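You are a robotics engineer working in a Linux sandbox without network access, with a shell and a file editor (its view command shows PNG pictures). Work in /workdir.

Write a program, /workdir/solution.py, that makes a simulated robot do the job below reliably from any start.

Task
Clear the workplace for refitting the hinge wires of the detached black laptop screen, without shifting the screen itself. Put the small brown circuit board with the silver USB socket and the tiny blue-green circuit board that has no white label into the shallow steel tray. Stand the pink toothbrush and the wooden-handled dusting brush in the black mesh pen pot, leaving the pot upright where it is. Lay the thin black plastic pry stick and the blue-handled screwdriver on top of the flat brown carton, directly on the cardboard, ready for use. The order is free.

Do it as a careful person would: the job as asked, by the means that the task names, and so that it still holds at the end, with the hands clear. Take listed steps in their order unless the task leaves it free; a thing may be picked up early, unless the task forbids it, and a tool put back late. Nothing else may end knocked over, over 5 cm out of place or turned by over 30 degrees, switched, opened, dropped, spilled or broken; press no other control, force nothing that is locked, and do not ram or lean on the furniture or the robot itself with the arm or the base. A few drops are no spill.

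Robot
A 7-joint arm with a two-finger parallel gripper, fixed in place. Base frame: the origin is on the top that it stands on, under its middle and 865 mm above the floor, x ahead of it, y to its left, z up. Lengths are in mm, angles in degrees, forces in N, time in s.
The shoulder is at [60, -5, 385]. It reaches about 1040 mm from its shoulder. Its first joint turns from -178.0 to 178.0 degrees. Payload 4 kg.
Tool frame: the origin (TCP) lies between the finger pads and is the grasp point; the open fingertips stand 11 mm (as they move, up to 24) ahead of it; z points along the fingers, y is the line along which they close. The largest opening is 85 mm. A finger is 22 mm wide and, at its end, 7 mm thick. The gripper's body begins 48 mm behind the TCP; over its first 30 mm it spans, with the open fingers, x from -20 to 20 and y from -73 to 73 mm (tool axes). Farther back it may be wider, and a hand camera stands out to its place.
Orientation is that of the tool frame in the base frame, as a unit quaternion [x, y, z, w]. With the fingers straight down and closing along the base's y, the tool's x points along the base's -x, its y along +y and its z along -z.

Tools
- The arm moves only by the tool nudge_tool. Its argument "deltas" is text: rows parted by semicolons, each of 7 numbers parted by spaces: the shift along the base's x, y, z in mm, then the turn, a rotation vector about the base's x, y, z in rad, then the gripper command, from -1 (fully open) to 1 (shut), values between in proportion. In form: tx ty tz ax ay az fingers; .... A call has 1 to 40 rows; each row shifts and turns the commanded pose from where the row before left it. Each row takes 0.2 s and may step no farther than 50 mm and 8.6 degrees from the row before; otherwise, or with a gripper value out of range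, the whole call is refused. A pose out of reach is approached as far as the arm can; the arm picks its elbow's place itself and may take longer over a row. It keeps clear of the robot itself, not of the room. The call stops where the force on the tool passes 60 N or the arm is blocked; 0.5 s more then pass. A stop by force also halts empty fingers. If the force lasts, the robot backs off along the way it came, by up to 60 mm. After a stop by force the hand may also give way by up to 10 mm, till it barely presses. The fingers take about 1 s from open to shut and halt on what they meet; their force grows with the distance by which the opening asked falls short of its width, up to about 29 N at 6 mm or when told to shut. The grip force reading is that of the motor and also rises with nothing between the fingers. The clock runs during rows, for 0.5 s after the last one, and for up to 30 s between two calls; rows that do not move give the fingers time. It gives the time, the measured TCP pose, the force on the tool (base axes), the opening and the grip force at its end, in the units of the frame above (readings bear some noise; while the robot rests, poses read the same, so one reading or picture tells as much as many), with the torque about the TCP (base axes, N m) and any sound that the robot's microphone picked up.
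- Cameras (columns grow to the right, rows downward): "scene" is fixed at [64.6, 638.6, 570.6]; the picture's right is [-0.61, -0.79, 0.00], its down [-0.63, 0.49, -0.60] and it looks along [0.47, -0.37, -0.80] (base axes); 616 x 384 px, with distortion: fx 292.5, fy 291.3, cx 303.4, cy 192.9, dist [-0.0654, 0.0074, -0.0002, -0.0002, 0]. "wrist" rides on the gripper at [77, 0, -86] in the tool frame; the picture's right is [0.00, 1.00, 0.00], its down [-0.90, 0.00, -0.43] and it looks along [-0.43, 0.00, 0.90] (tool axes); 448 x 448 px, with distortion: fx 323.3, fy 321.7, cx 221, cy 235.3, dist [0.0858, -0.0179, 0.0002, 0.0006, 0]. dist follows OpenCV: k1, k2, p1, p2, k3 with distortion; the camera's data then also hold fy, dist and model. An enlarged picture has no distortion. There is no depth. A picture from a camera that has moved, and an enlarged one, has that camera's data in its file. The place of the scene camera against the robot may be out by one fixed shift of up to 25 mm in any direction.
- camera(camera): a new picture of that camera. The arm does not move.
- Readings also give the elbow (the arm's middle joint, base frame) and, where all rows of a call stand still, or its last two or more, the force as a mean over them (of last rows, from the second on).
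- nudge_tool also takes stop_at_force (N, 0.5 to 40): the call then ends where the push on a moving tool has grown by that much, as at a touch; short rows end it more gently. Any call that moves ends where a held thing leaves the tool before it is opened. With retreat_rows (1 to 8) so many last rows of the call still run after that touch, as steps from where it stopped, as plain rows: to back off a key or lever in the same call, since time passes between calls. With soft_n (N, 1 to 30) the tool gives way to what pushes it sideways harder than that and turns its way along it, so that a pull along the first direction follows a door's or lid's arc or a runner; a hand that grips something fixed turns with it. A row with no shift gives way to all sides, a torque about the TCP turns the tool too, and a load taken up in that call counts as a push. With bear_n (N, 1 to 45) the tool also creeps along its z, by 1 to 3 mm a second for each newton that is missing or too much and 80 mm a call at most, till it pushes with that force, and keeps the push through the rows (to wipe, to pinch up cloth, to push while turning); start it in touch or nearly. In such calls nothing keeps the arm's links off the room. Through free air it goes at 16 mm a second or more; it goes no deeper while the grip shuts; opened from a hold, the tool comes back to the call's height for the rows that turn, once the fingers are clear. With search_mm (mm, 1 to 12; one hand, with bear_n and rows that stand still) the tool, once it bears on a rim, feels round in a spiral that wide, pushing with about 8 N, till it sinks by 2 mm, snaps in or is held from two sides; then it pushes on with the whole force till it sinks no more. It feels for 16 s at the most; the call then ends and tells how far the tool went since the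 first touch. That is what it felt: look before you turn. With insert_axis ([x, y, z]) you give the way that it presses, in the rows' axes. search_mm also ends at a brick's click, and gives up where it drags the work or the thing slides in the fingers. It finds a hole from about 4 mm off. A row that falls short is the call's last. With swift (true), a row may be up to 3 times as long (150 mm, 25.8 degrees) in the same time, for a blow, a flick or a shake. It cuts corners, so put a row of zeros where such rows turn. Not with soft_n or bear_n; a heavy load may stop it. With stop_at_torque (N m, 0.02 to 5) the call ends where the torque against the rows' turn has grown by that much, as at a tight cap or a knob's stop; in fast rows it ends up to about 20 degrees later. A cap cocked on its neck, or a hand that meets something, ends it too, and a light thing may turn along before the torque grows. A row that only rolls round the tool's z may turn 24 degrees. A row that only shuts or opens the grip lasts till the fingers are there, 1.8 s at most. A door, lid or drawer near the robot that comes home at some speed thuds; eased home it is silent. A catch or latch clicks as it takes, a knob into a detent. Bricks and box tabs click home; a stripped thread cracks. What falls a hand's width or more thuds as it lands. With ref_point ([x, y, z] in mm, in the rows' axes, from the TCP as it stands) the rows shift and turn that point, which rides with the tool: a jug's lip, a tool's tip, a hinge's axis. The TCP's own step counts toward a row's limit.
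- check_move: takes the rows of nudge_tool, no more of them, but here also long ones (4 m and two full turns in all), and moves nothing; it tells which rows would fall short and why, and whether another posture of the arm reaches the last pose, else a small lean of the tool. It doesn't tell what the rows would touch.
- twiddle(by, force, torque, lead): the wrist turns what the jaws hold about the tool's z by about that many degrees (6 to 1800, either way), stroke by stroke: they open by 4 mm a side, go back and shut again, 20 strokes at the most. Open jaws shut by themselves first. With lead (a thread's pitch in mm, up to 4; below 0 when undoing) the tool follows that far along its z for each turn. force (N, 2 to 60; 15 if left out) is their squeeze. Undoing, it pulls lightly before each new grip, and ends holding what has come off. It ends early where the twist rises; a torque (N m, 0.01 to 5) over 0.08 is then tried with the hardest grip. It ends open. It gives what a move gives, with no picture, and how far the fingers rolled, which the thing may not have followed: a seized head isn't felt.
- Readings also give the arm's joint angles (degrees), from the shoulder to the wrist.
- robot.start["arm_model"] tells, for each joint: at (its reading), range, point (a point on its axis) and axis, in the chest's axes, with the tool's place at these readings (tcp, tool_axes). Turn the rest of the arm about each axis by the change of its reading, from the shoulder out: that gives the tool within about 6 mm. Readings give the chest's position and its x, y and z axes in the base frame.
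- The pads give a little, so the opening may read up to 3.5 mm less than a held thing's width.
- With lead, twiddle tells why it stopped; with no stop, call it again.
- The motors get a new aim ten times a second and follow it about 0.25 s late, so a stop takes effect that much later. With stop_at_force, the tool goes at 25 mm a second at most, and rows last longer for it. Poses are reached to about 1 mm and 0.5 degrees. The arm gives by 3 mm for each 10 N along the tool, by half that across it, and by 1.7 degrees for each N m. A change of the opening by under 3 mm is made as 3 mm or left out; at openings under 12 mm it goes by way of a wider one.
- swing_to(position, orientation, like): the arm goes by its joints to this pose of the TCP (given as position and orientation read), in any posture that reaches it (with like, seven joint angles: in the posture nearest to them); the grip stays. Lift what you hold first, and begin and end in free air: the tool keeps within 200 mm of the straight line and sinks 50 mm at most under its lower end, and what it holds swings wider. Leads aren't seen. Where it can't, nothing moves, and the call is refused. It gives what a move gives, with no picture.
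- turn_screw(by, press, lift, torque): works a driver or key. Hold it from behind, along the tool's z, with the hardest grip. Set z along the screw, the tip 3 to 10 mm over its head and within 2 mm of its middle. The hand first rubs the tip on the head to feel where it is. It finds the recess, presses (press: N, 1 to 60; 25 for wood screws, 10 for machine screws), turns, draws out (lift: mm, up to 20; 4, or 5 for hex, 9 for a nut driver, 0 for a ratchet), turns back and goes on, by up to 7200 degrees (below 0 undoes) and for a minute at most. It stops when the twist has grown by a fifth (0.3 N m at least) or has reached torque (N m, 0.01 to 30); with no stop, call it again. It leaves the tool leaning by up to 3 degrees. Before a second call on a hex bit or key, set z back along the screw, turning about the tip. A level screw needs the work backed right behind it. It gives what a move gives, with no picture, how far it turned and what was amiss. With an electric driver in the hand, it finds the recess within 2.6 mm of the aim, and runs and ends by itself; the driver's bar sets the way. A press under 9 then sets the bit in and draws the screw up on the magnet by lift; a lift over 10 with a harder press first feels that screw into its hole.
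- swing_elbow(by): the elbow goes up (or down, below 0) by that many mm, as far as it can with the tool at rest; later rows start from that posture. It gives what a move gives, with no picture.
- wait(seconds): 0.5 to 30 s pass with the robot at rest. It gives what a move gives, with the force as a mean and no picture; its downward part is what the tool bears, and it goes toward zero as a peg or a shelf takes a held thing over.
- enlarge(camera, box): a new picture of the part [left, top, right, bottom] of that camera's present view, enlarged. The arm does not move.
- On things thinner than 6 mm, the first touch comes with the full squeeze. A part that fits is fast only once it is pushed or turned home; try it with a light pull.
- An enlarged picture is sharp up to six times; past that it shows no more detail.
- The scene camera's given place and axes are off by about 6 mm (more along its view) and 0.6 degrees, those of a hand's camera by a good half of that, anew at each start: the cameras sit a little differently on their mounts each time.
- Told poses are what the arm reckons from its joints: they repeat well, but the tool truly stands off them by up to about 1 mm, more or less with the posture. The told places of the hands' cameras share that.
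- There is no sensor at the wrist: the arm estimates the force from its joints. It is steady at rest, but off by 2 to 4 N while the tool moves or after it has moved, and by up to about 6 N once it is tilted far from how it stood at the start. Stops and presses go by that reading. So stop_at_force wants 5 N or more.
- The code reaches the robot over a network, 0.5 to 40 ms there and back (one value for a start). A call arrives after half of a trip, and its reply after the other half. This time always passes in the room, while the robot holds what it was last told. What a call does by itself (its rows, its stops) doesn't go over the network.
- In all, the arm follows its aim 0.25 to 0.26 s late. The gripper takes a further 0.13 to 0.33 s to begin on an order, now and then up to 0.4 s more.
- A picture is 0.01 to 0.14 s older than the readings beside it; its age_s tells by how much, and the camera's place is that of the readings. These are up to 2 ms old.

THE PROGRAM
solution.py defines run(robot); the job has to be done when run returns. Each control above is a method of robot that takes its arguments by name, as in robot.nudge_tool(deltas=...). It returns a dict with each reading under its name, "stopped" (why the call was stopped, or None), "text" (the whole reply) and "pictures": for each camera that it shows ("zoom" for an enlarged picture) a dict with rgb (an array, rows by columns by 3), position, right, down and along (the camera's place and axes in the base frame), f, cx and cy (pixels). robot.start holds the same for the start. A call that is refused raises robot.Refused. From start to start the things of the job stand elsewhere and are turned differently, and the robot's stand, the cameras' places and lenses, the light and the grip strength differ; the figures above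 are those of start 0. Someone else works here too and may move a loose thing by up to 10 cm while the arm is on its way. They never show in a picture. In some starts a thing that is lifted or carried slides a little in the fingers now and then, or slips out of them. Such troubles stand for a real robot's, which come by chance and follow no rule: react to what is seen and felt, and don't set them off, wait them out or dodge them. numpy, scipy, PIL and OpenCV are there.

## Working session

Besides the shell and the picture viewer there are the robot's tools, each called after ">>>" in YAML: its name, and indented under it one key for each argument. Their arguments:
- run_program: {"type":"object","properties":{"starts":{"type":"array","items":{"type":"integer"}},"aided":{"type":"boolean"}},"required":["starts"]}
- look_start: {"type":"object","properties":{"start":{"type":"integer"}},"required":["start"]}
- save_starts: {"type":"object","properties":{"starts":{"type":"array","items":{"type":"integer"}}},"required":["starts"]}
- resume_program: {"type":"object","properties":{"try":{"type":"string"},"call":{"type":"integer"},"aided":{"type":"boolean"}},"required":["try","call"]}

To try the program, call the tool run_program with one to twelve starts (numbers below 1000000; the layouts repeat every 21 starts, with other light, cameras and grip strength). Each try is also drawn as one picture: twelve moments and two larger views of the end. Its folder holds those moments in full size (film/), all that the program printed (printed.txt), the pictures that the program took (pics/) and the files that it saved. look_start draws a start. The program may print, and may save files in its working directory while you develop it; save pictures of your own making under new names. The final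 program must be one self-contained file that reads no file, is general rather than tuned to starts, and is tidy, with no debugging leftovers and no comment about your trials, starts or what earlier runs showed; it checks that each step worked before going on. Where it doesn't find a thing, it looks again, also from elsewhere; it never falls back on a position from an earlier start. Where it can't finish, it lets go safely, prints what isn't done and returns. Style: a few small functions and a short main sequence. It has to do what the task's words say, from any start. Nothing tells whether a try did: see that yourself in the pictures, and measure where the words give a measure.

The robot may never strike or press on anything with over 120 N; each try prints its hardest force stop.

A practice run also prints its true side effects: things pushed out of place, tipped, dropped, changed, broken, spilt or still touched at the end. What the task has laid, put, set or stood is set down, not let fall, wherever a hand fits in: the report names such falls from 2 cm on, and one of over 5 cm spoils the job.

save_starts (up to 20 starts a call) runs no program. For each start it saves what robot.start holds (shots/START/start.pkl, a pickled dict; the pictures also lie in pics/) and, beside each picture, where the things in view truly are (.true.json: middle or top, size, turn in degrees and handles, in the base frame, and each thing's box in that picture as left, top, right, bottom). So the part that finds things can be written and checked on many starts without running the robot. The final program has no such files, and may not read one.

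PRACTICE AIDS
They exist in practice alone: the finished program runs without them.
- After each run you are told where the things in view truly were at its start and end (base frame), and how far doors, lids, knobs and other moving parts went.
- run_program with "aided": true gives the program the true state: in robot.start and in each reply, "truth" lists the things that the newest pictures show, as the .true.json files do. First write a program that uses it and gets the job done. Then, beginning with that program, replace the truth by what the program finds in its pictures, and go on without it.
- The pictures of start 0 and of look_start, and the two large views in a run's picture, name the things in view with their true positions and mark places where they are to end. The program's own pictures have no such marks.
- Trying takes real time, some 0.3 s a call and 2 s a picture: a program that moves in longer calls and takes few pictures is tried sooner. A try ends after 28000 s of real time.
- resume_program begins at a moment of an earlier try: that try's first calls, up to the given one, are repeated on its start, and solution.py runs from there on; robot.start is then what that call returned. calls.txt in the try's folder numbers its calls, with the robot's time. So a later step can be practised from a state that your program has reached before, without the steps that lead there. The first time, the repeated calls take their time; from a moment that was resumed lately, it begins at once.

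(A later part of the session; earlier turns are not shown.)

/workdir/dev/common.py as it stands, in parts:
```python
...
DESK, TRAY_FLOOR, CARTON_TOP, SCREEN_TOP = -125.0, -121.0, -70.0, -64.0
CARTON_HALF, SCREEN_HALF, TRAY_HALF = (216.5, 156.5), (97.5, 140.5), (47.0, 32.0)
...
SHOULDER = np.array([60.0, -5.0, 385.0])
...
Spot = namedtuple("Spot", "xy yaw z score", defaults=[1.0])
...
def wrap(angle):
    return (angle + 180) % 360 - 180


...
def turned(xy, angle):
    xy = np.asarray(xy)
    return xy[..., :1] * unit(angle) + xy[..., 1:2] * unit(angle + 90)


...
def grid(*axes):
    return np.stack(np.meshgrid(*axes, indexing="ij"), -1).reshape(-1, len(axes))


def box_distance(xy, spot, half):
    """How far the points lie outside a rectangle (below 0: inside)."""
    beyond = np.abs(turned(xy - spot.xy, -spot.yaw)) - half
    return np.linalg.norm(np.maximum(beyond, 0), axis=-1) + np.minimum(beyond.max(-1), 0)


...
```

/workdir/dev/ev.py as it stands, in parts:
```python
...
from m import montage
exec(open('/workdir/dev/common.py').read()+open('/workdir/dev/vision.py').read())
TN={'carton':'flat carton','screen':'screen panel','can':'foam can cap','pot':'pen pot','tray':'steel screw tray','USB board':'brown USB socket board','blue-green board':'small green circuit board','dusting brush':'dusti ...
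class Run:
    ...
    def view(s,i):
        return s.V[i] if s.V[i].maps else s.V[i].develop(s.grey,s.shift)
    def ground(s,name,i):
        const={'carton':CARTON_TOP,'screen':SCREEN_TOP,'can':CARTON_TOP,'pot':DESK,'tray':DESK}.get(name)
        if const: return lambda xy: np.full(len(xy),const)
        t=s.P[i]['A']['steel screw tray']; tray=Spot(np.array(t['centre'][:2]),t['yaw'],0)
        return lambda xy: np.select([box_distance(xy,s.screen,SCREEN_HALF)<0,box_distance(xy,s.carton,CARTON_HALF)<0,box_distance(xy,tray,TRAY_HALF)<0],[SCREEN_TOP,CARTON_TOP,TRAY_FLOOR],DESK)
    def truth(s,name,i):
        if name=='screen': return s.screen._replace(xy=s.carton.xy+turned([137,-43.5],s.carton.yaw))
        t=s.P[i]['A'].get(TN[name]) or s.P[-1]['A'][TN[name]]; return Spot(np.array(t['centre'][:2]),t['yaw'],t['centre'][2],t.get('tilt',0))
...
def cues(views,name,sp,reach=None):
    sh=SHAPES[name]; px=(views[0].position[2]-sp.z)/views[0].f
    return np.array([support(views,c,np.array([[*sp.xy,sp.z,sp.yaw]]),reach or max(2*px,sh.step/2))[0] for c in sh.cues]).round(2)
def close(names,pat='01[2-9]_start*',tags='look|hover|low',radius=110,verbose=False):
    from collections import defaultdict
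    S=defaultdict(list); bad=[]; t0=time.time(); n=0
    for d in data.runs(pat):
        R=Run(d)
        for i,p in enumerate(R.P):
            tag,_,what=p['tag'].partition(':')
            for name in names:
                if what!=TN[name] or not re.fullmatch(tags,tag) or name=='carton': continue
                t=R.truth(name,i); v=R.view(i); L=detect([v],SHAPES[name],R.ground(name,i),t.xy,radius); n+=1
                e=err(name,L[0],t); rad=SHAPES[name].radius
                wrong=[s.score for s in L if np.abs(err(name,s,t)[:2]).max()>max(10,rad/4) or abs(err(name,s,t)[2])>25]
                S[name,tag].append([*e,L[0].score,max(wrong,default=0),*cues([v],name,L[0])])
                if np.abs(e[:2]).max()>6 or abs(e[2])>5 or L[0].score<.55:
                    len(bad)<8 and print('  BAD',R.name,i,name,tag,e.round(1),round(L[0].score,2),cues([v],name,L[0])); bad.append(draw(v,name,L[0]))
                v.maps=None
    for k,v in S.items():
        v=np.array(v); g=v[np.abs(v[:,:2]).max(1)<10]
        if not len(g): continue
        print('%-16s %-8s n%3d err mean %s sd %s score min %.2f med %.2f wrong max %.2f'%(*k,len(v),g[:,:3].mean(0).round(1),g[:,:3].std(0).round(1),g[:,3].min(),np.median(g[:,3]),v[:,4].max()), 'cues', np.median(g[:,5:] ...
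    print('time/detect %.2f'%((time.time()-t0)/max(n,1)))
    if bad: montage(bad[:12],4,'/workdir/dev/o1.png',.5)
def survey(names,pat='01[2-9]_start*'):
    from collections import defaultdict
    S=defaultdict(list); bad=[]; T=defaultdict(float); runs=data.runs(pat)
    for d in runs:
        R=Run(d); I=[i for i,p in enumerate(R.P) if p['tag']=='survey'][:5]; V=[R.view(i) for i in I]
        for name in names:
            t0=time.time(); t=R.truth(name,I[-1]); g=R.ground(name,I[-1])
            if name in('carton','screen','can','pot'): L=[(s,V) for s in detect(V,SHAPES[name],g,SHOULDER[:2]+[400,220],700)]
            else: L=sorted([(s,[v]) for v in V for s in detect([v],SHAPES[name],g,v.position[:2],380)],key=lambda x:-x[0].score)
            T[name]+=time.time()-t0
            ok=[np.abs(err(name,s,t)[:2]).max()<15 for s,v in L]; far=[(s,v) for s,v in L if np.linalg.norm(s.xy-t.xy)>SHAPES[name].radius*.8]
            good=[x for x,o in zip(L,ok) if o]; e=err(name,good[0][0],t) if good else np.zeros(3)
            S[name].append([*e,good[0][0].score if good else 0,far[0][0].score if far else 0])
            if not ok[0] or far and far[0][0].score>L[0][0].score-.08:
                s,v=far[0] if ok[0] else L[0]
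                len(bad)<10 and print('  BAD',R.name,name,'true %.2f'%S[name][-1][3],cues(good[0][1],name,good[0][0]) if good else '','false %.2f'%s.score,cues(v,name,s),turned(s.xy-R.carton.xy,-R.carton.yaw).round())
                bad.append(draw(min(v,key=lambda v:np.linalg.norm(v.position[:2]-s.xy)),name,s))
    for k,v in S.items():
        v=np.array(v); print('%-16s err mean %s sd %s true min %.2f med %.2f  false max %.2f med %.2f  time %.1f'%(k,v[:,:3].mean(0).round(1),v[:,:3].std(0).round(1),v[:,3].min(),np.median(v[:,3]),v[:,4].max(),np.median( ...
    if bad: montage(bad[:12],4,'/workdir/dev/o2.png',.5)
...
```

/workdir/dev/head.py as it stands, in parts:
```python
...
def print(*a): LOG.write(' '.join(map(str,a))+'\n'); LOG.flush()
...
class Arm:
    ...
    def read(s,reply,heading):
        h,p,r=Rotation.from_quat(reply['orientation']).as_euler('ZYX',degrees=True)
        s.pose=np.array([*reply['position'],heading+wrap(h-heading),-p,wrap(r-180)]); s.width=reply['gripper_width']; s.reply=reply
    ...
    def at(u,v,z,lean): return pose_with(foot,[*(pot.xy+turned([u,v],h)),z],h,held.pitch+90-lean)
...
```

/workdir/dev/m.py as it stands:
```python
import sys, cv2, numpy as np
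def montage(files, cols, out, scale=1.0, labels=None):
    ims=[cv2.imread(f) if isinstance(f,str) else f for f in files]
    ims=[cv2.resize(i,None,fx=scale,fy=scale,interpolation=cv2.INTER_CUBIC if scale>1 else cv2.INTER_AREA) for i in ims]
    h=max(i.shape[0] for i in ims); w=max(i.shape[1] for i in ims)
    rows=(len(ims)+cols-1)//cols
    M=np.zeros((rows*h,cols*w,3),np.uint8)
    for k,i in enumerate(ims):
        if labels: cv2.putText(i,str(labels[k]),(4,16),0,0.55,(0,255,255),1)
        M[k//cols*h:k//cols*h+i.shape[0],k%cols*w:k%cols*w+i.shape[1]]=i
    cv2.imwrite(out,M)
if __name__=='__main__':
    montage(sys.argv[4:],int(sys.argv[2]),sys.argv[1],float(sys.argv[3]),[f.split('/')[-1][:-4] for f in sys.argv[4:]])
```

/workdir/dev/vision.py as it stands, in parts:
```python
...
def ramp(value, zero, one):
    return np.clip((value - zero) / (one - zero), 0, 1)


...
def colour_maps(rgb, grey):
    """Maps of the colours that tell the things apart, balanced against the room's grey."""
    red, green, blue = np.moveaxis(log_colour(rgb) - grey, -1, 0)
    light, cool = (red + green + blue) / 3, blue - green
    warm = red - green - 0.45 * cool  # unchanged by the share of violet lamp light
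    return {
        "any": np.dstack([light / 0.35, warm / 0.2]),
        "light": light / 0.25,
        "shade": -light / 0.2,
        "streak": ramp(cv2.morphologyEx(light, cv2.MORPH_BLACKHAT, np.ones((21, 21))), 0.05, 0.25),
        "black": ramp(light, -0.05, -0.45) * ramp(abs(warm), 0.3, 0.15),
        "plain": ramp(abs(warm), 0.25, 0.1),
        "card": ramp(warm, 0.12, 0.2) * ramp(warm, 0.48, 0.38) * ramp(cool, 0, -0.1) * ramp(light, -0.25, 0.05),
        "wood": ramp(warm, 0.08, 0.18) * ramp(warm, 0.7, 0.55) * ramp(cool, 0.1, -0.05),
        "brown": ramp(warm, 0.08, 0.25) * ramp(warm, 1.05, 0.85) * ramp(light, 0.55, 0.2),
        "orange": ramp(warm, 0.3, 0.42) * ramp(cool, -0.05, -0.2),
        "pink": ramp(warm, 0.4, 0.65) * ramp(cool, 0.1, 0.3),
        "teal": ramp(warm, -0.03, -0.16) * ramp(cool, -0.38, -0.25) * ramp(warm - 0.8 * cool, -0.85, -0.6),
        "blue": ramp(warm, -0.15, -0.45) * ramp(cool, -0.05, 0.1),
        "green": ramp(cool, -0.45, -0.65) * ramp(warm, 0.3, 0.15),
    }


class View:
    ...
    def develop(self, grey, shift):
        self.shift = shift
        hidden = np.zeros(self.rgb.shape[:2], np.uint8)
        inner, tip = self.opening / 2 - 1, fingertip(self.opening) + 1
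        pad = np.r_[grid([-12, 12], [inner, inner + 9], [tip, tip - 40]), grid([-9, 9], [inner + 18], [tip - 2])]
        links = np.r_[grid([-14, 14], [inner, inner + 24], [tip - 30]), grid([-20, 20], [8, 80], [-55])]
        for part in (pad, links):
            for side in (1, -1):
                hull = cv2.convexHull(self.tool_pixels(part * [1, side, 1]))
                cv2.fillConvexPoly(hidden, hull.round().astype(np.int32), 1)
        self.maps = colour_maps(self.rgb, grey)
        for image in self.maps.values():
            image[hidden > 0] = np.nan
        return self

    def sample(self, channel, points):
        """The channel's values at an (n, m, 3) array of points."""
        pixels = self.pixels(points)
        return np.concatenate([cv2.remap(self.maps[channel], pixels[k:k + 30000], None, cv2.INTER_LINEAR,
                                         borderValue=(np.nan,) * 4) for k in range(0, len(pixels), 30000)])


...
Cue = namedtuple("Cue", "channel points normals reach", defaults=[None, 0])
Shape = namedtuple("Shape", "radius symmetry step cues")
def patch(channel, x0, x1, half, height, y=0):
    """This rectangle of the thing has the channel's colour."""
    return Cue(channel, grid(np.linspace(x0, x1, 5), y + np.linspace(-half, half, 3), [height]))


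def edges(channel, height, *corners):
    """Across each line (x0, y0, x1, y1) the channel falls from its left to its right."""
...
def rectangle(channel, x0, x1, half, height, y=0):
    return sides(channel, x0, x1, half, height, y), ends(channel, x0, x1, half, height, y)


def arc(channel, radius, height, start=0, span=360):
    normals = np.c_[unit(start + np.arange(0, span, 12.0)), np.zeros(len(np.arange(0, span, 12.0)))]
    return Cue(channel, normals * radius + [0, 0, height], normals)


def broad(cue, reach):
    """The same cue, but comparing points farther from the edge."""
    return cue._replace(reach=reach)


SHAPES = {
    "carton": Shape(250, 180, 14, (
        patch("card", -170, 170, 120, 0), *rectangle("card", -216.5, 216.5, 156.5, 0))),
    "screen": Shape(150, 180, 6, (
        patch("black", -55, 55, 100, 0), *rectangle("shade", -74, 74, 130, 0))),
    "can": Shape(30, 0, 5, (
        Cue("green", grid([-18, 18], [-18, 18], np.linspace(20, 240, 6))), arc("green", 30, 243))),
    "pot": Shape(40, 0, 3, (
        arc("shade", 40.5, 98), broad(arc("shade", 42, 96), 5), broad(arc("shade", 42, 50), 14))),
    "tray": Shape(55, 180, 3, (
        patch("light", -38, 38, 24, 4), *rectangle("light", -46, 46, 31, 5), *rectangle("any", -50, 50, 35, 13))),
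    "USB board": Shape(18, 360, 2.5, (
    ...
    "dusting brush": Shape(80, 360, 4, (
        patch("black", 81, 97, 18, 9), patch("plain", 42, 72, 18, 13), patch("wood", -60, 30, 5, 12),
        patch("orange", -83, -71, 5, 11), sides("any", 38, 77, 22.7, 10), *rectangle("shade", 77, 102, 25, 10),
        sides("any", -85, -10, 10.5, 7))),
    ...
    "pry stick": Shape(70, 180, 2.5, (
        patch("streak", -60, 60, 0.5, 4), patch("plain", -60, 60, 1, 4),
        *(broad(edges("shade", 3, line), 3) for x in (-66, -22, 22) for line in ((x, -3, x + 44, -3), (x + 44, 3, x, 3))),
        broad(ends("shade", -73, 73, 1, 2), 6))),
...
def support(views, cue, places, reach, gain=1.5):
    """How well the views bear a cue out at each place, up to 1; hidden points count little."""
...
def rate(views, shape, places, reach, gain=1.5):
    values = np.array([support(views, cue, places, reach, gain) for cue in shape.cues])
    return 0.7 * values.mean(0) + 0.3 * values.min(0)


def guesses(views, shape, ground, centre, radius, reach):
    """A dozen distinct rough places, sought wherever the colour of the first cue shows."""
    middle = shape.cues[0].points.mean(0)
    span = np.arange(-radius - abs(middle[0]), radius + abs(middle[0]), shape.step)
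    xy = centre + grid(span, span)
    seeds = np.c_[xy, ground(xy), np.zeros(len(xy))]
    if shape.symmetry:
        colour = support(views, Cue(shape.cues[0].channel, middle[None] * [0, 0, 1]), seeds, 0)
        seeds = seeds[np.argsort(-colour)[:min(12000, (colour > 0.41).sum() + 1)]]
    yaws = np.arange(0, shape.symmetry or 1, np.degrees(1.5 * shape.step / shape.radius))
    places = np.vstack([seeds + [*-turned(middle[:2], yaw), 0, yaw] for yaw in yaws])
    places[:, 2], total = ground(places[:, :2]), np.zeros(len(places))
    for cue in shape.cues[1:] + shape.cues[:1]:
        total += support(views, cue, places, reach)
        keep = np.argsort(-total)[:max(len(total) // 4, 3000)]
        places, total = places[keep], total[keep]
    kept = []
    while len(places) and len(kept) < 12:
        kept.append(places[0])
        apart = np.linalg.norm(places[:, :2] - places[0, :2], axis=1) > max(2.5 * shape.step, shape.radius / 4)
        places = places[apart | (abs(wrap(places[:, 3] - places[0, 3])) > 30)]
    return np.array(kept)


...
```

```bash
cd /workdir; python3 - <<'E'
s=open('dev/vision.py').read()
s=s.replace('''    "carton": Shape(250, 180, 14, (
        patch("card", -170, 170, 120, 0), *rectangle("card", -216.5, 216.5, 156.5, 0))),''','''    "carton": Shape(250, 180, 14, (
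        Cue("card", grid(np.linspace(-205, 205, 14), np.linspace(-145, 145, 10), [0])),
        edges("card", 0, (-216, -156, 216, -156), (216, -156, 216, 156), (216, 156, -216, 156), (-216, 156, -216, -156)))),''')
s=s.replace('''        arc("shade", 40.5, 98), broad(arc("shade", 42, 96), 5), broad(arc("shade", 42, 50), 14))),''','''        Cue("streak", arc("any", 39.5, 98).points), arc("shade", 40.5, 98), broad(arc("shade", 42, 50), 14))),''')
s=s.replace('''        patch("black", 81, 97, 18, 9), patch("plain", 42, 72, 18, 13), patch("wood", -60, 30, 5, 12),
        patch("orange", -83, -71, 5, 11), sides''','''        patch("orange", -83, -71, 5, 11), patch("wood", -60, 30, 5, 12), patch("plain", 42, 72, 18, 13),
        patch("black", 81, 97, 18, 9), sides''')
a=s.index('def guesses('); 
s=s[:a]+'''def guesses(views, shape, ground, centre, radius, step):
    """A dozen distinct rough places, sought wherever the colour of the first cue shows."""
    middle = shape.cues[0].points.mean(0)
    span = np.arange(-radius - abs(middle[0]), radius + abs(middle[0]), step)
    xy = centre + grid(span, span)
    seeds = np.c_[xy, ground(xy), np.zeros(len(xy))]
    colours = np.hstack([view.sample(shape.cues[0].channel, seeds[:, None, :3] + [0, 0, middle[2]]) for view in views])
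    seen = np.isfinite(colours).sum(1)
    colour = np.nansum(np.clip(colours, -1, 1), 1) / np.maximum(seen, 1)
    seeds = seeds[(seen >= min(2, len(views))) & ((colour > 0.4) | (shape.symmetry == 0))]
    yaws = np.arange(0, shape.symmetry or 1, np.degrees(1.5 * step / shape.radius))
    places = np.vstack([seeds + [*-turned(middle[:2], yaw), 0, yaw] for yaw in yaws])
    places = places[np.linalg.norm(places[:, :2] - centre, axis=1) < radius]
    if not len(places):
        return places
    places[:, 2], total = ground(places[:, :2]), np.zeros(len(places))
    for cue in shape.cues[1:] + shape.cues[:1]:
        total += support(views, cue, places, step)
        keep = np.argsort(-total)[:max(len(total) // 4, 3000)]
        places, total = places[keep], total[keep]
    kept = []
    while len(places) and len(kept) < 12:
        kept.append(places[0])
        apart = np.linalg.norm(places[:, :2] - places[0, :2], axis=1) > max(2.5 * step, shape.radius / 4)
        places = places[apart | (abs(wrap(places[:, 3] - places[0, 3])) > 30)]
    return np.array(kept)


def refine(views, shape, places):
    """Climbs from each place to where the shape's edges are sharpest; gives spots, best first."""
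    pixel = (views[0].position[2] - places[0, 2]) / views[0].f
    moves = grid([0, -1, 1], [0, -1, 1], [0], [0, -1, 1] if shape.symmetry else [0]) * [1, 1, 0, 80 / shape.radius]
    for step in shape.step * np.repeat([1, 0.5, 0.25, 0.1], 3):
        tries = places[:, None] + step * moves
        tries[..., :2] = places[:, None, :2] + turned(step * moves[:, :2], places[:, None, 3])
        scores = rate(views, shape, tries.reshape(-1, 4), max(step, 1.2 * pixel), 0.5).reshape(len(places), -1)
        places = tries[np.arange(len(places)), scores.argmax(1)]
    scores = rate(views, shape, places, max(2 * pixel, shape.step / 2))
    return [Spot(places[k, :2], places[k, 3], places[k, 2], scores[k]) for k in np.argsort(-scores)]


def detect(views, shape, ground, centre, radius):
    """The likeliest spots of a shape near a point, best first. ground(xy) gives the height that it lies at."""
    pixel = (views[0].position[2] - ground(centre[None])[0]) / views[0].f
    places = guesses(views, shape, ground, centre, radius, max(shape.step, 2 * pixel))
    return refine(views, shape, places) if len(places) else []


def track(view, shape, spot):
    """The best match close to where a thing was just seen."""
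    xy = spot.xy + turned(grid(np.linspace(-0.4, 0.4, 5) * shape.radius, [-6, 0, 6]), spot.yaw)
    return refine([view], shape, np.c_[xy, np.tile([spot.z, spot.yaw], (len(xy), 1))])[0]
'''
open('dev/vision.py','w').write(s)
e=open('dev/ev.py').read()
e=e.replace('''            if name in('carton','screen','can','pot'): L=[(s,V) for s in detect(V,SHAPES[name],g,SHOULDER[:2]+[400,220],700)]
            else: L=sorted([(s,[v]) for v in V for s in detect([v],SHAPES[name],g,v.position[:2],380)],key=lambda x:-x[0].score)
''','''            L=[(s,V) for s in (detect(V,SHAPES[name],g,R.carton.xy,200) if name=='screen' else detect(V,SHAPES[name],g,SHOULDER[:2],930))]
''')
e=e.replace('''L=detect([v],SHAPES[name],R.ground(name,i),t.xy,radius); n+=1''','''n+=1
                L=detect([v],SHAPES[name],R.ground(name,i),t.xy,radius) if tag=='look' else [track(v,SHAPES[name],t._replace(xy=t.xy+[2,2],yaw=t.yaw+2,z=R.ground(name,i)(t.xy[None])[0]))]
                if not L: print('  NONE',R.name,i,name); continue''')
open('dev/ev.py','w').write(e)
E
(time timeout 560 python3 dev/ev.py s . '014_start2[2-6]') > /tmp/s.txt 2>&1 & (timeout 560 python3 dev/ev.py c 'pot|brush|pry|can' > /tmp/c.txt 2>&1); wait; cat /tmp/s.txt /tmp/c.txt
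```

```text
  BAD 22 pot true 0.56 [0.8  0.49 0.49] false 0.51 [0.59 0.36 0.8 ] [91. 47.]
  BAD 22 blue-green board true 0.65 [0.56 0.63 0.49 0.97 0.95] false 0.66 [0.66 0.54 0.67 0.79 0.88] [-237.  342.]
  BAD 22 pry stick true 0.93 [0.97 0.98 0.93 0.96 0.89 0.96 0.89 0.96 0.96] false 0.87 [0.91 0.98 0.89 0.94 0.77 0.9  0.97 0.98 0.84] [231. -66.]
  BAD 24 can true 0.00  false 0.39 [0.38 0.4 ] [-192. -119.]
  BAD 24 pot true 0.56 [0.9  0.41 0.55] false 0.50 [0.71 0.37 0.6 ] [ 190. -108.]
  BAD 24 blue-green board true 0.62 [0.49 0.55 0.47 0.93 0.9 ] false 0.65 [0.59 0.5  0.76 0.81 0.91] [-283.  363.]
  BAD 24 pry stick true 0.95 [0.98 0.97 0.97 0.93 0.96 0.97 0.95 0.95 0.96] false 0.88 [0.98 0.95 0.8  0.98 0.98 0.98 0.85 0.97 0.8 ] [ 85. 189.]
  BAD 25 can true 0.00  false 0.40 [0.41 0.4 ] [-196. -118.]
  BAD 25 pot true 0.44 [0.63 0.26 0.65] false 0.51 [0.4  0.44 0.81] [ 167. -141.]
  BAD 25 blue-green board true 0.50 [0.42 0.52 0.23 0.92 0.9 ] false 0.62 [0.66 0.48 0.7  0.77 0.8 ] [-236.  346.]
carton           err mean [-1.5  1.  -0.1] sd [0.8 2.1 0.3] true min 0.47 med 0.51  false max 0.00 med 0.00  time 0.9
screen           err mean [ 0.2 -0.3 -0.1] sd [1.1 1.9 0.2] true min 0.89 med 0.91  false max 0.45 med 0.00  time 1.3
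can              err mean [ 3.2 -1.7  0. ] sd [5.2 2.3 0. ] true min 0.00 med 0.27  false max 0.44 med 0.40  time 0.5
pot              err mean [-3.3 -2.1  0. ] sd [2.8 2.9 0. ] true min 0.44 med 0.56  false max 0.51 med 0.50  time 1.4
tray             err mean [-0.  -2.2  0.7] sd [1.3 1.7 1.6] true min 0.70 med 0.76  false max 0.55 med 0.52  time 16.4
USB board        err mean [-0.5  1.3 -2. ] sd [1.8 1.4 1.3] true min 0.83 med 0.94  false max 0.74 med 0.73  time 0.9
blue-green board err mean [-2.2 -0.4  2.4] sd [1.7 1.3 2.5] true min 0.50 med 0.58  false max 0.66 med 0.64  time 0.8
dusting brush    err mean [ 0.8  1.2 -0.1] sd [1.6 0.3 0.3] true min 0.89 med 0.89  false max 0.49 med 0.45  time 0.8
toothbrush       err mean [ 1.   0.6 -0.6] sd [2.2 0.8 0.5] true min 0.75 med 0.76  false max 0.32 med 0.30  time 0.6
pry stick        err mean [-2.5  0.9  0.1] sd [1.9 1.  0.1] true min 0.00 med 0.94  false max 0.90 med 0.89  time 4.9
screwdriver      err mean [-1.4  2.1  0.8] sd [1.4 1.1 0.6] true min 0.67 med 0.74  false max 0.68 med 0.45  time 0.6

real	1m57.996s
user	1m40.629s
sys	0m18.916s
  BAD 22 50 pot look [-1.6  0.7  0. ] 0.51 [0.59 0.72 0.39]
  BAD 24 50 pot look [-0.8  1.2  0. ] 0.54 [0.7  0.76 0.38]
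  BAD 24 52 pry stick look [-28.5 -98.3   6.6] 0.52 [1.   1.   0.74 0.33 0.39 0.2  0.24 1.   0.98]
  BAD 24 54 pry stick low [-7.   2.   0.3] 0.99 [1.   1.   1.   1.   1.   1.   1.   1.   0.98]
  BAD 25 41 pot look [-2.1  2.1  0. ] 0.54 [0.48 0.74 0.49]
  BAD 25 50 pot look [34.5 75.1  0. ] 0.46 [0.5  0.39 0.56]
  BAD 25 52 pry stick look [ 58.2 -88.4   1.9] 0.77 [1.   1.   0.71 1.   0.99 1.   1.   1.   0.46]
  BAD 26 34 pot look [-1.4  1.1  0. ] 0.54 [0.51 0.69 0.49]
can              look     n 12 err mean [0.5 0.2 0. ] sd [0.7 2.6 0. ] score min 0.62 med 0.70 wrong max 0.33 cues 
pot              look     n 47 err mean [-1.   1.3  0. ] sd [1.1 0.8 0. ] score min 0.49 med 0.60 wrong max 0.53 cues 
dusting brush    look     n 12 err mean [ 0.1  0.5 -0.1] sd [1.2 0.6 0.2] score min 0.89 med 0.96 wrong max 0.60 cues 
dusting brush    hover    n 12 err mean [ 3.5  0.7 -0.1] sd [1.5 0.4 0.3] score min 0.70 med 0.77 wrong max 0.00 cues 
dusting brush    low      n 12 err mean [3.8 0.6 0. ] sd [1.1 0.3 0.6] score min 0.68 med 0.77 wrong max 0.00 cues 
toothbrush       look     n 12 err mean [-0.7 -0.1 -0.5] sd [0.6 0.8 0.3] score min 0.74 med 0.87 wrong max 0.44 cues 
toothbrush       hover    n 12 err mean [-1.3 -0.1 -0.4] sd [2.  0.7 0.3] score min 0.71 med 0.84 wrong max 0.00 cues 
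toothbrush       low      n 12 err mean [-0.4 -0.1 -0.5] sd [1.2 0.6 0.3] score min 0.70 med 0.82 wrong max 0.00 cues 
pry stick        look     n 25 err mean [-2.1  0.5  0. ] sd [1.9 0.9 0.3] score min 0.96 med 1.00 wrong max 0.88 cues 
pry stick        hover    n 10 err mean [-1.2  1.6 -0.1] sd [2.6 0.7 0.3] score min 1.00 med 1.00 wrong max 0.00 cues 
pry stick        low      n 10 err mean [-2.2  1.8 -0. ] sd [2.2 0.4 0.4] score min 0.99 med 1.00 wrong max 0.00 cues 
time/detect 0.11
```

View /workdir/dev/o1.png

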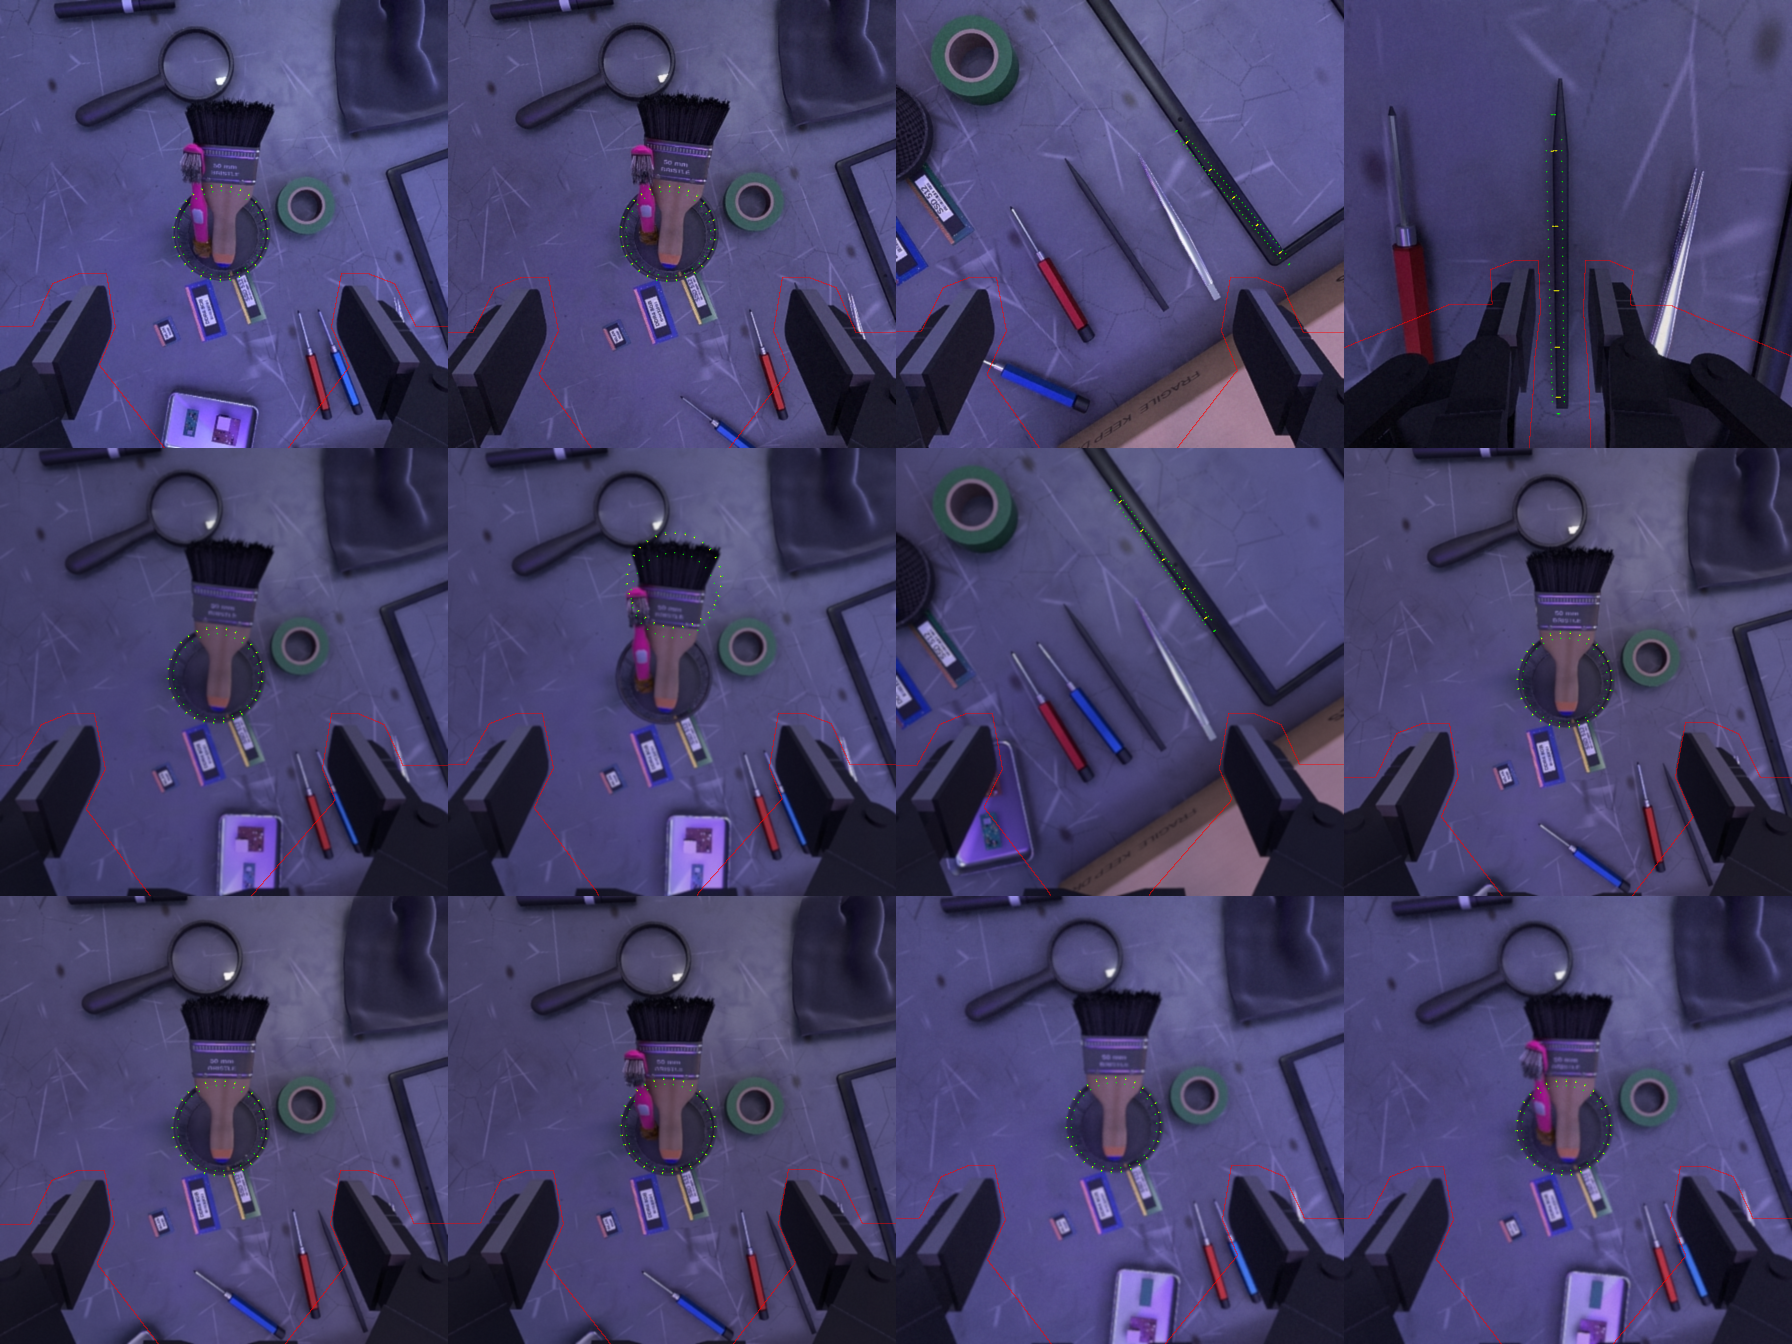

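View /workdir/dev/o2.png

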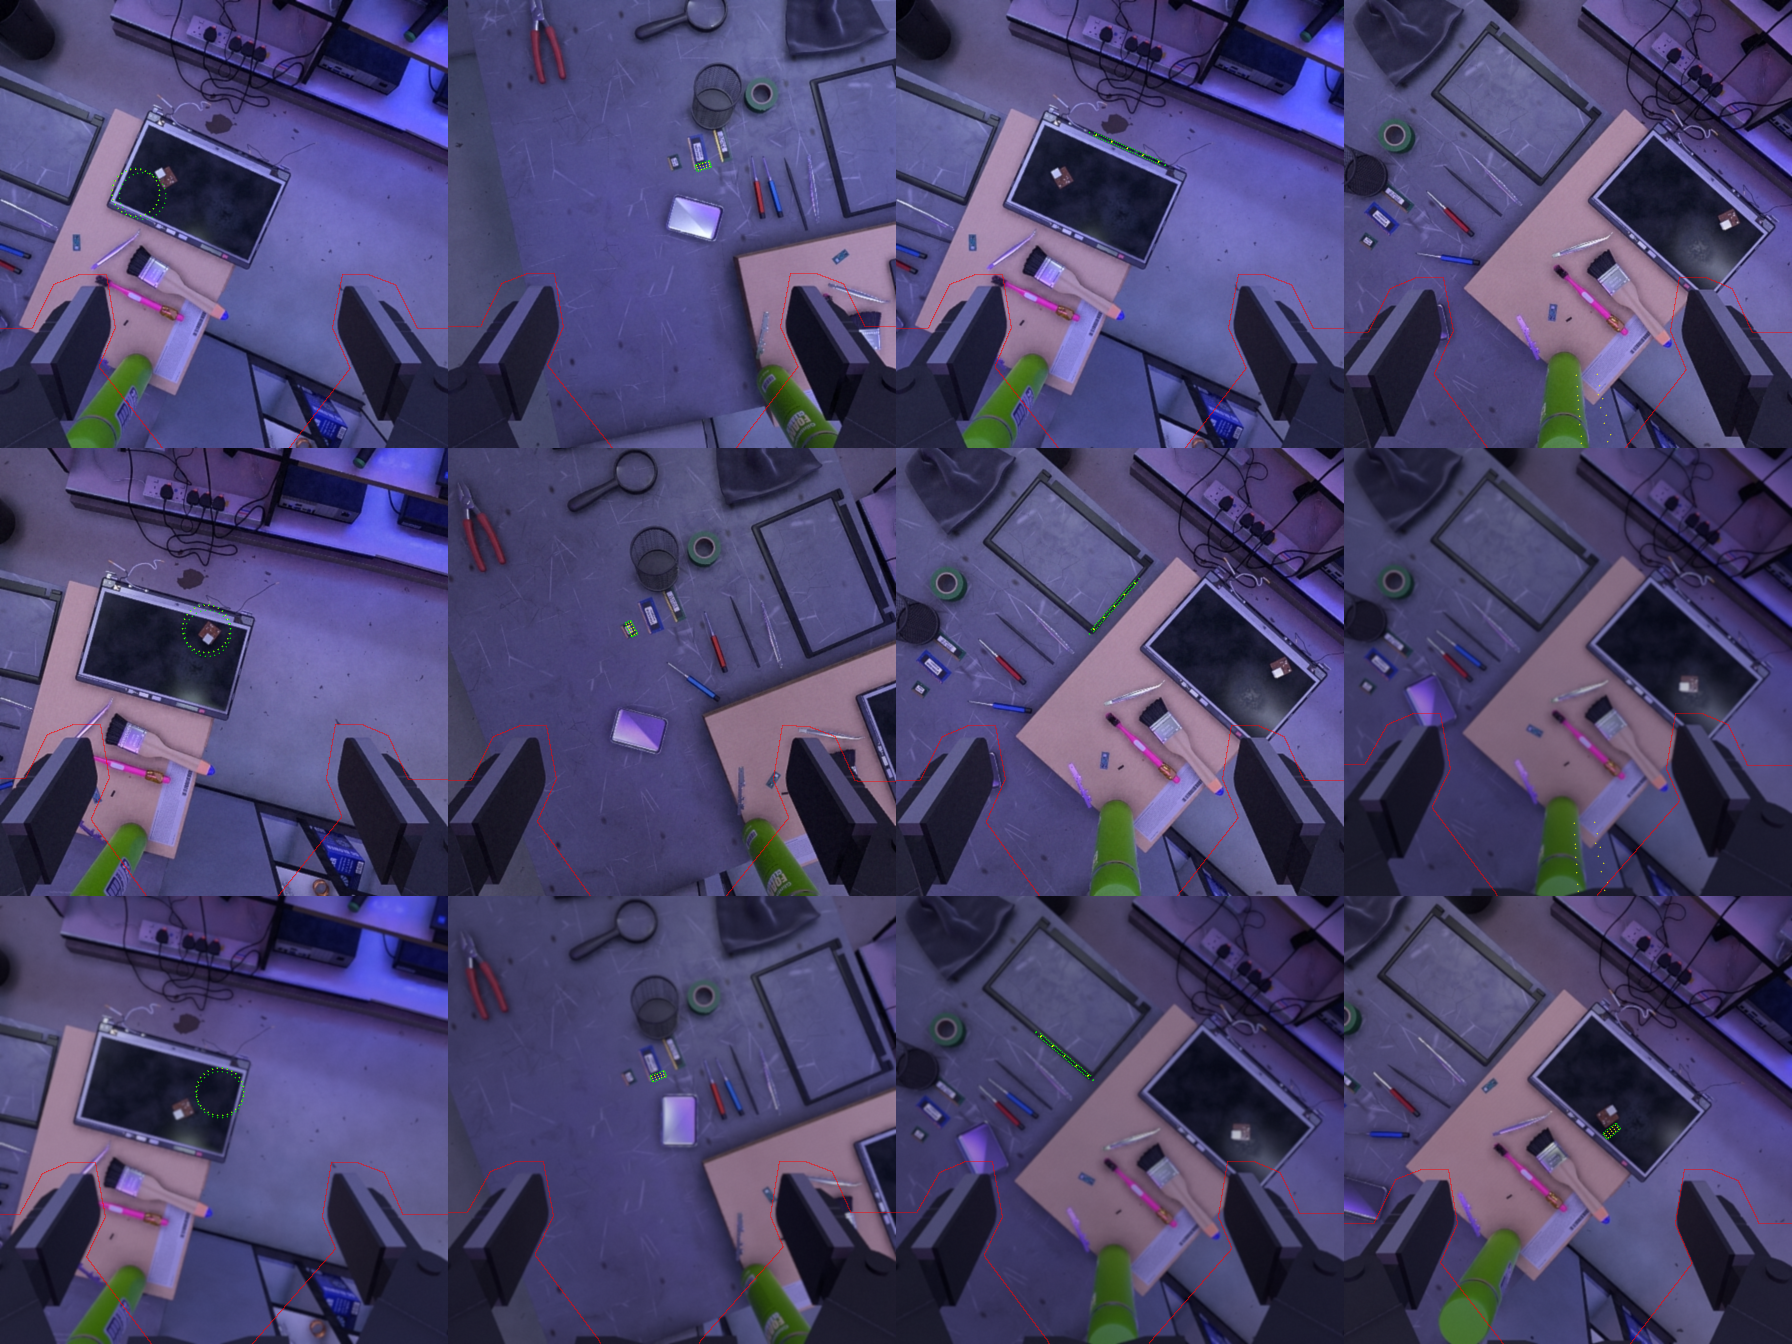

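```bash
cd /workdir; python3 - <<'E'
s=open('dev/vision.py').read()
s=s.replace('''    return {
        "any"''','''    streak = ramp(cv2.morphologyEx(light, cv2.MORPH_BLACKHAT, np.ones((21, 21))), 0.05, 0.25)
    return {
        "any"''')
s=s.replace('''        "streak": ramp(cv2.morphologyEx(light, cv2.MORPH_BLACKHAT, np.ones((21, 21))), 0.05, 0.25),
''','''        "streak": streak,
        "no streak": 1 - streak,
        "steel": ramp(light, 0, 0.4) * ramp(abs(warm), 0.25, 0.12),
''')
s=s.replace("grid([-20, 20], [8, 80], [-55])","grid([-20, 20], [0.7 * inner, 80], [-55])")
s=s.replace('''        Cue("green", grid([-18, 18], [-18, 18], np.linspace(20, 240, 6))), arc("green", 30, 243))),''','''        Cue("green", grid([-18, 18], [-18, 18], np.linspace(20, 100, 3))),
        Cue("green", grid([-18, 18], [-18, 18], np.linspace(140, 240, 3))), arc("green", 30, 243))),''')
s=s.replace('''        Cue("streak", arc("any", 39.5, 98).points), arc''','''        patch("shade", -20, 20, 20, 2), Cue("streak", arc("any", 39.5, 98).points), arc''')
s=s.replace('''patch("light", -38, 38, 24, 4)''','''patch("steel", -38, 38, 24, 4)''')
s=s.replace('''        patch("streak", -60, 60, 0.5, 4), patch("plain", -60, 60, 1, 4),
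''','''        patch("streak", -60, 60, 0.5, 4), patch("no streak", 82, 100, 1, 2), patch("no streak", -100, -82, 1, 2),
        patch("plain", -60, 60, 1, 4),
''')
s=s.replace('''    seeds = seeds[(seen >= min(2, len(views))) & ((colour > 0.4) | (shape.symmetry == 0))]
''','''    colour[seen < min(2, len(views))] = 0
    seeds = seeds[np.argsort(-colour)[:min(8000, (colour > 0.3).sum())]]
''')
s=s.replace("len(kept) < 12","len(kept) < 20").replace("A dozen distinct","Some distinct")
open('dev/vision.py','w').write(s)
e=open('dev/ev.py').read()
e=e.replace("""'can':CARTON_TOP,'pot':DESK,'tray':DESK}.get(name)""","""'can':CARTON_TOP}.get(name)
        if name in('pot','tray'): return lambda xy: np.where((box_distance(xy,s.screen,SCREEN_HALF)<0)|(box_distance(xy,s.carton,CARTON_HALF)<0),np.nan,DESK)""")
e=e.replace("if tag=='look' else [track","if tag=='look' and not(name=='pot' and any(q['tag'].startswith('stood') for q in R.P[:i])) else [track")
open('dev/ev.py','w').write(e)
s=open('dev/vision.py').read()
s=s.replace("pixel = (views[0].position[2] - ground(centre[None])[0]) / views[0].f","pixel = (views[0].position[2] - DESK) / views[0].f")
open('dev/vision.py','w').write(s)
E
(time timeout 560 python3 dev/ev.py s 'can|pot|tray|pry|green' '01[24]_start*') > /tmp/s.txt 2>&1 & (timeout 560 python3 dev/ev.py cv 'pot|pry|can|tray' > /tmp/c.txt 2>&1); wait; cat /tmp/s.txt /tmp/c.txt
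```

```text
  BAD 0 blue-green board true 0.00  false 0.66 [0.67 0.54 0.71 0.76 0.89] [-231.  403.]
  BAD 0 pry stick true 0.00  false 0.70 [0.83 0.88 0.76 0.97 0.89 0.97 0.96 0.96 0.72 0.64 0.43] [-76. 293.]
  BAD 2 pot true 0.56 [0.96 0.79 0.46 0.36] false 0.53 [0.69 0.44 0.46 0.65] [-230.  -59.]
  BAD 22 can true 0.56 [0.59 0.78 0.44] false 0.49 [0.44 0.74 0.4 ] [-228. -105.]
  BAD 22 blue-green board true 0.65 [0.56 0.63 0.49 0.97 0.95] false 0.66 [0.66 0.54 0.67 0.79 0.88] [-237.  342.]
  BAD 22 pry stick true 0.00  false 0.75 [0.89 0.69 0.93 0.91 0.58 0.81 0.93 0.95 0.97 0.66 0.66] [-70. 234.]
  BAD 24 can true 0.49 [0.42 0.6  0.52] false 0.51 [0.51 0.74 0.4 ] [-221.  -85.]
  BAD 24 pot true 0.61 [0.94 0.9  0.41 0.55] false 0.54 [0.94 0.4  0.4  0.69] [-449. -120.]
  BAD 24 blue-green board true 0.62 [0.49 0.55 0.47 0.93 0.9 ] false 0.65 [0.59 0.5  0.76 0.81 0.91] [-283.  363.]
  BAD 24 pry stick true 0.00  false 0.63 [0.87 0.96 0.35 0.97 0.96 0.82 0.96 0.95 0.43 0.7  0.36] [-80. 299.]
can              err mean [ 0.9 -0.3  0. ] sd [4.4 5.3 0. ] true min 0.48 med 0.54  false max 0.51 med 0.47  time 0.1
pot              err mean [-2.  -1.1  0. ] sd [2.6 3.6 0. ] true min 0.48 med 0.60  false max 0.69 med 0.53  time 0.4
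tray             err mean [ 0.6 -0.1  0.8] sd [2.1 3.4 2.4] true min 0.61 med 0.77  false max 0.53 med 0.48  time 7.4
blue-green board err mean [-0.4 -0.2  0.6] sd [2.2 1.9 2.4] true min 0.00 med 0.60  false max 0.66 med 0.62  time 1.0
pry stick        err mean [ 1.5  0.2 -0.2] sd [6.  1.3 0.7] true min 0.00 med 0.00  false max 0.69 med 0.43  time 2.9

real	2m27.066s
user	2m9.378s
sys	0m19.360s
  BAD 2 40 pot look [  7.9 -11.2   0. ] 0.47 [0.6  0.56 0.34 0.64]
  BAD 22 50 pot look [-1.5  0.7  0. ] 0.5 [0.57 0.57 0.69 0.38]
  BAD 22 52 pry stick look [-22.8   1.2   1.4] 0.85 [0.81 0.71 1.   1.   0.75 0.76 1.   1.   1.   1.   0.97]
  BAD 24 42 pot look [-1.   1.7  0. ] 0.54 [0.44 0.67 0.74 0.51]
  BAD 24 50 pot look [-1.2  1.7  0. ] 0.45 [0.31 0.75 0.71 0.3 ]
  BAD 25 41 pot look [-2.4  2.3  0. ] 0.53 [0.48 0.53 0.75 0.47]
  BAD 25 42 pot look [-2.3  2.   0. ] 0.54 [0.48 0.54 0.75 0.48]
  BAD 25 50 pot look [-2.  2.  0.] 0.37 [0.21 0.6  0.69 0.28]
can              look     n 12 err mean [-0.8 -1.1  0. ] sd [1.4 1.2 0. ] score min 0.70 med 0.76 wrong max 0.52 cues [1.   0.99 0.56]
tray             look     n 53 err mean [-0.3 -0.  -0. ] sd [0.7 1.1 0.5] score min 0.76 med 0.86 wrong max 0.52 cues [0.85 1.   1.   0.88 0.83]
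pot              look     n 47 err mean [-1.3  1.2  0. ] sd [1.7 1.8 0. ] score min 0.34 med 0.56 wrong max 0.56 cues [0.58 0.62 0.74 0.52]
pry stick        look     n 25 err mean [-2.   0.8 -0. ] sd [3.3 1.  0.4] score min 0.79 med 0.96 wrong max 0.85 cues [1.   0.92 1.   1.   1.   1.   1.   1.   1.   1.   1.  ]
pry stick        hover    n 10 err mean [-1.6  1.6 -0.1] sd [2.4 0.8 0.3] score min 0.89 med 0.99 wrong max 0.00 cues [1. 1. 1. 1. 1. 1. 1. 1. 1. 1. 1.]
pry stick        low      n 10 err mean [-2.2  1.9 -0. ] sd [2.4 0.5 0.4] score min 0.86 med 0.96 wrong max 0.00 cues [1.   0.99 0.98 1.   1.   1.   1.   1.   1.   1.   1.  ]
time/detect 0.22
```

```bash
cd /workdir; cat > dev/a.py <<'E'
import sys; sys.path.insert(0,'/workdir/dev')
from ev import *
np.set_printoptions(suppress=True,linewidth=200)
ims=[]
for d in ['runs/012_start0','runs/014_start22','runs/014_start25']:
    R=Run(d); I=[i for i,p in enumerate(R.P) if p['tag']=='survey'][:5]; V=[R.view(i) for i in I]
    for name in ('pry stick','blue-green board','pot'):
        t=R.truth(name,I[-1]); g=R.ground(name,I[-1]); t=t._replace(z=g(t.xy[None])[0]); sh=SHAPES[name]
        print(R.name,name,cues(V,name,t),round(refine(V,sh,np.array([[*t.xy,t.z,t.yaw]]))[0].score,2))
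    span=np.arange(-930,930,4.); xy=SHOULDER[:2]+grid(span,span); X=np.c_[xy,R.ground('pry stick',I[-1])(xy)+3][:,None]
    row=[]
    for ch in ('streak','teal'):
        c=np.hstack([v.sample(ch,X) for v in V]); seen=np.isfinite(c).sum(1); m=np.nansum(c,1)/np.maximum(seen,1)*(seen>1)
        print(ch,(m>.3).sum(),np.sort(m)[-8000].round(2)); ims.append(cv2.cvtColor((m.reshape(len(span),-1)[::-1,::-1][:260]*255).astype('u1'),cv2.COLOR_GRAY2BGR))
montage(ims,2,'dev/o1.png',1.4)
E
python3 dev/a.py
```

```text
0 pry stick [ 0.7   0.82  0.62  0.97 -0.77  0.92 -0.78  0.92 -0.82  0.88  0.46] 0.85
0 blue-green board [0.36 0.32 0.19 0.77 0.64] 0.5
0 pot [0.94 0.61 0.16 0.65] 0.6
streak 20581 0.58
teal 8474 0.32
22 pry stick [0.92 0.88 0.62 0.98 0.98 0.58 0.98 0.54 0.96 0.36 0.89] 0.88
22 blue-green board [0.56 0.63 0.46 0.97 0.95] 0.65
22 pot [0.9  0.63 0.32 0.42] 0.6
streak 20751 0.6
teal 9850 0.37
25 pry stick [0.72 0.71 0.69 0.98 0.9  0.1  0.95 0.04 0.95 0.63 0.79] 0.62
25 blue-green board [0.44 0.57 0.23 0.89 0.8 ] 0.49
25 pot [0.85 0.57 0.21 0.63] 0.49
streak 15071 0.5
teal 4497 0.12
```

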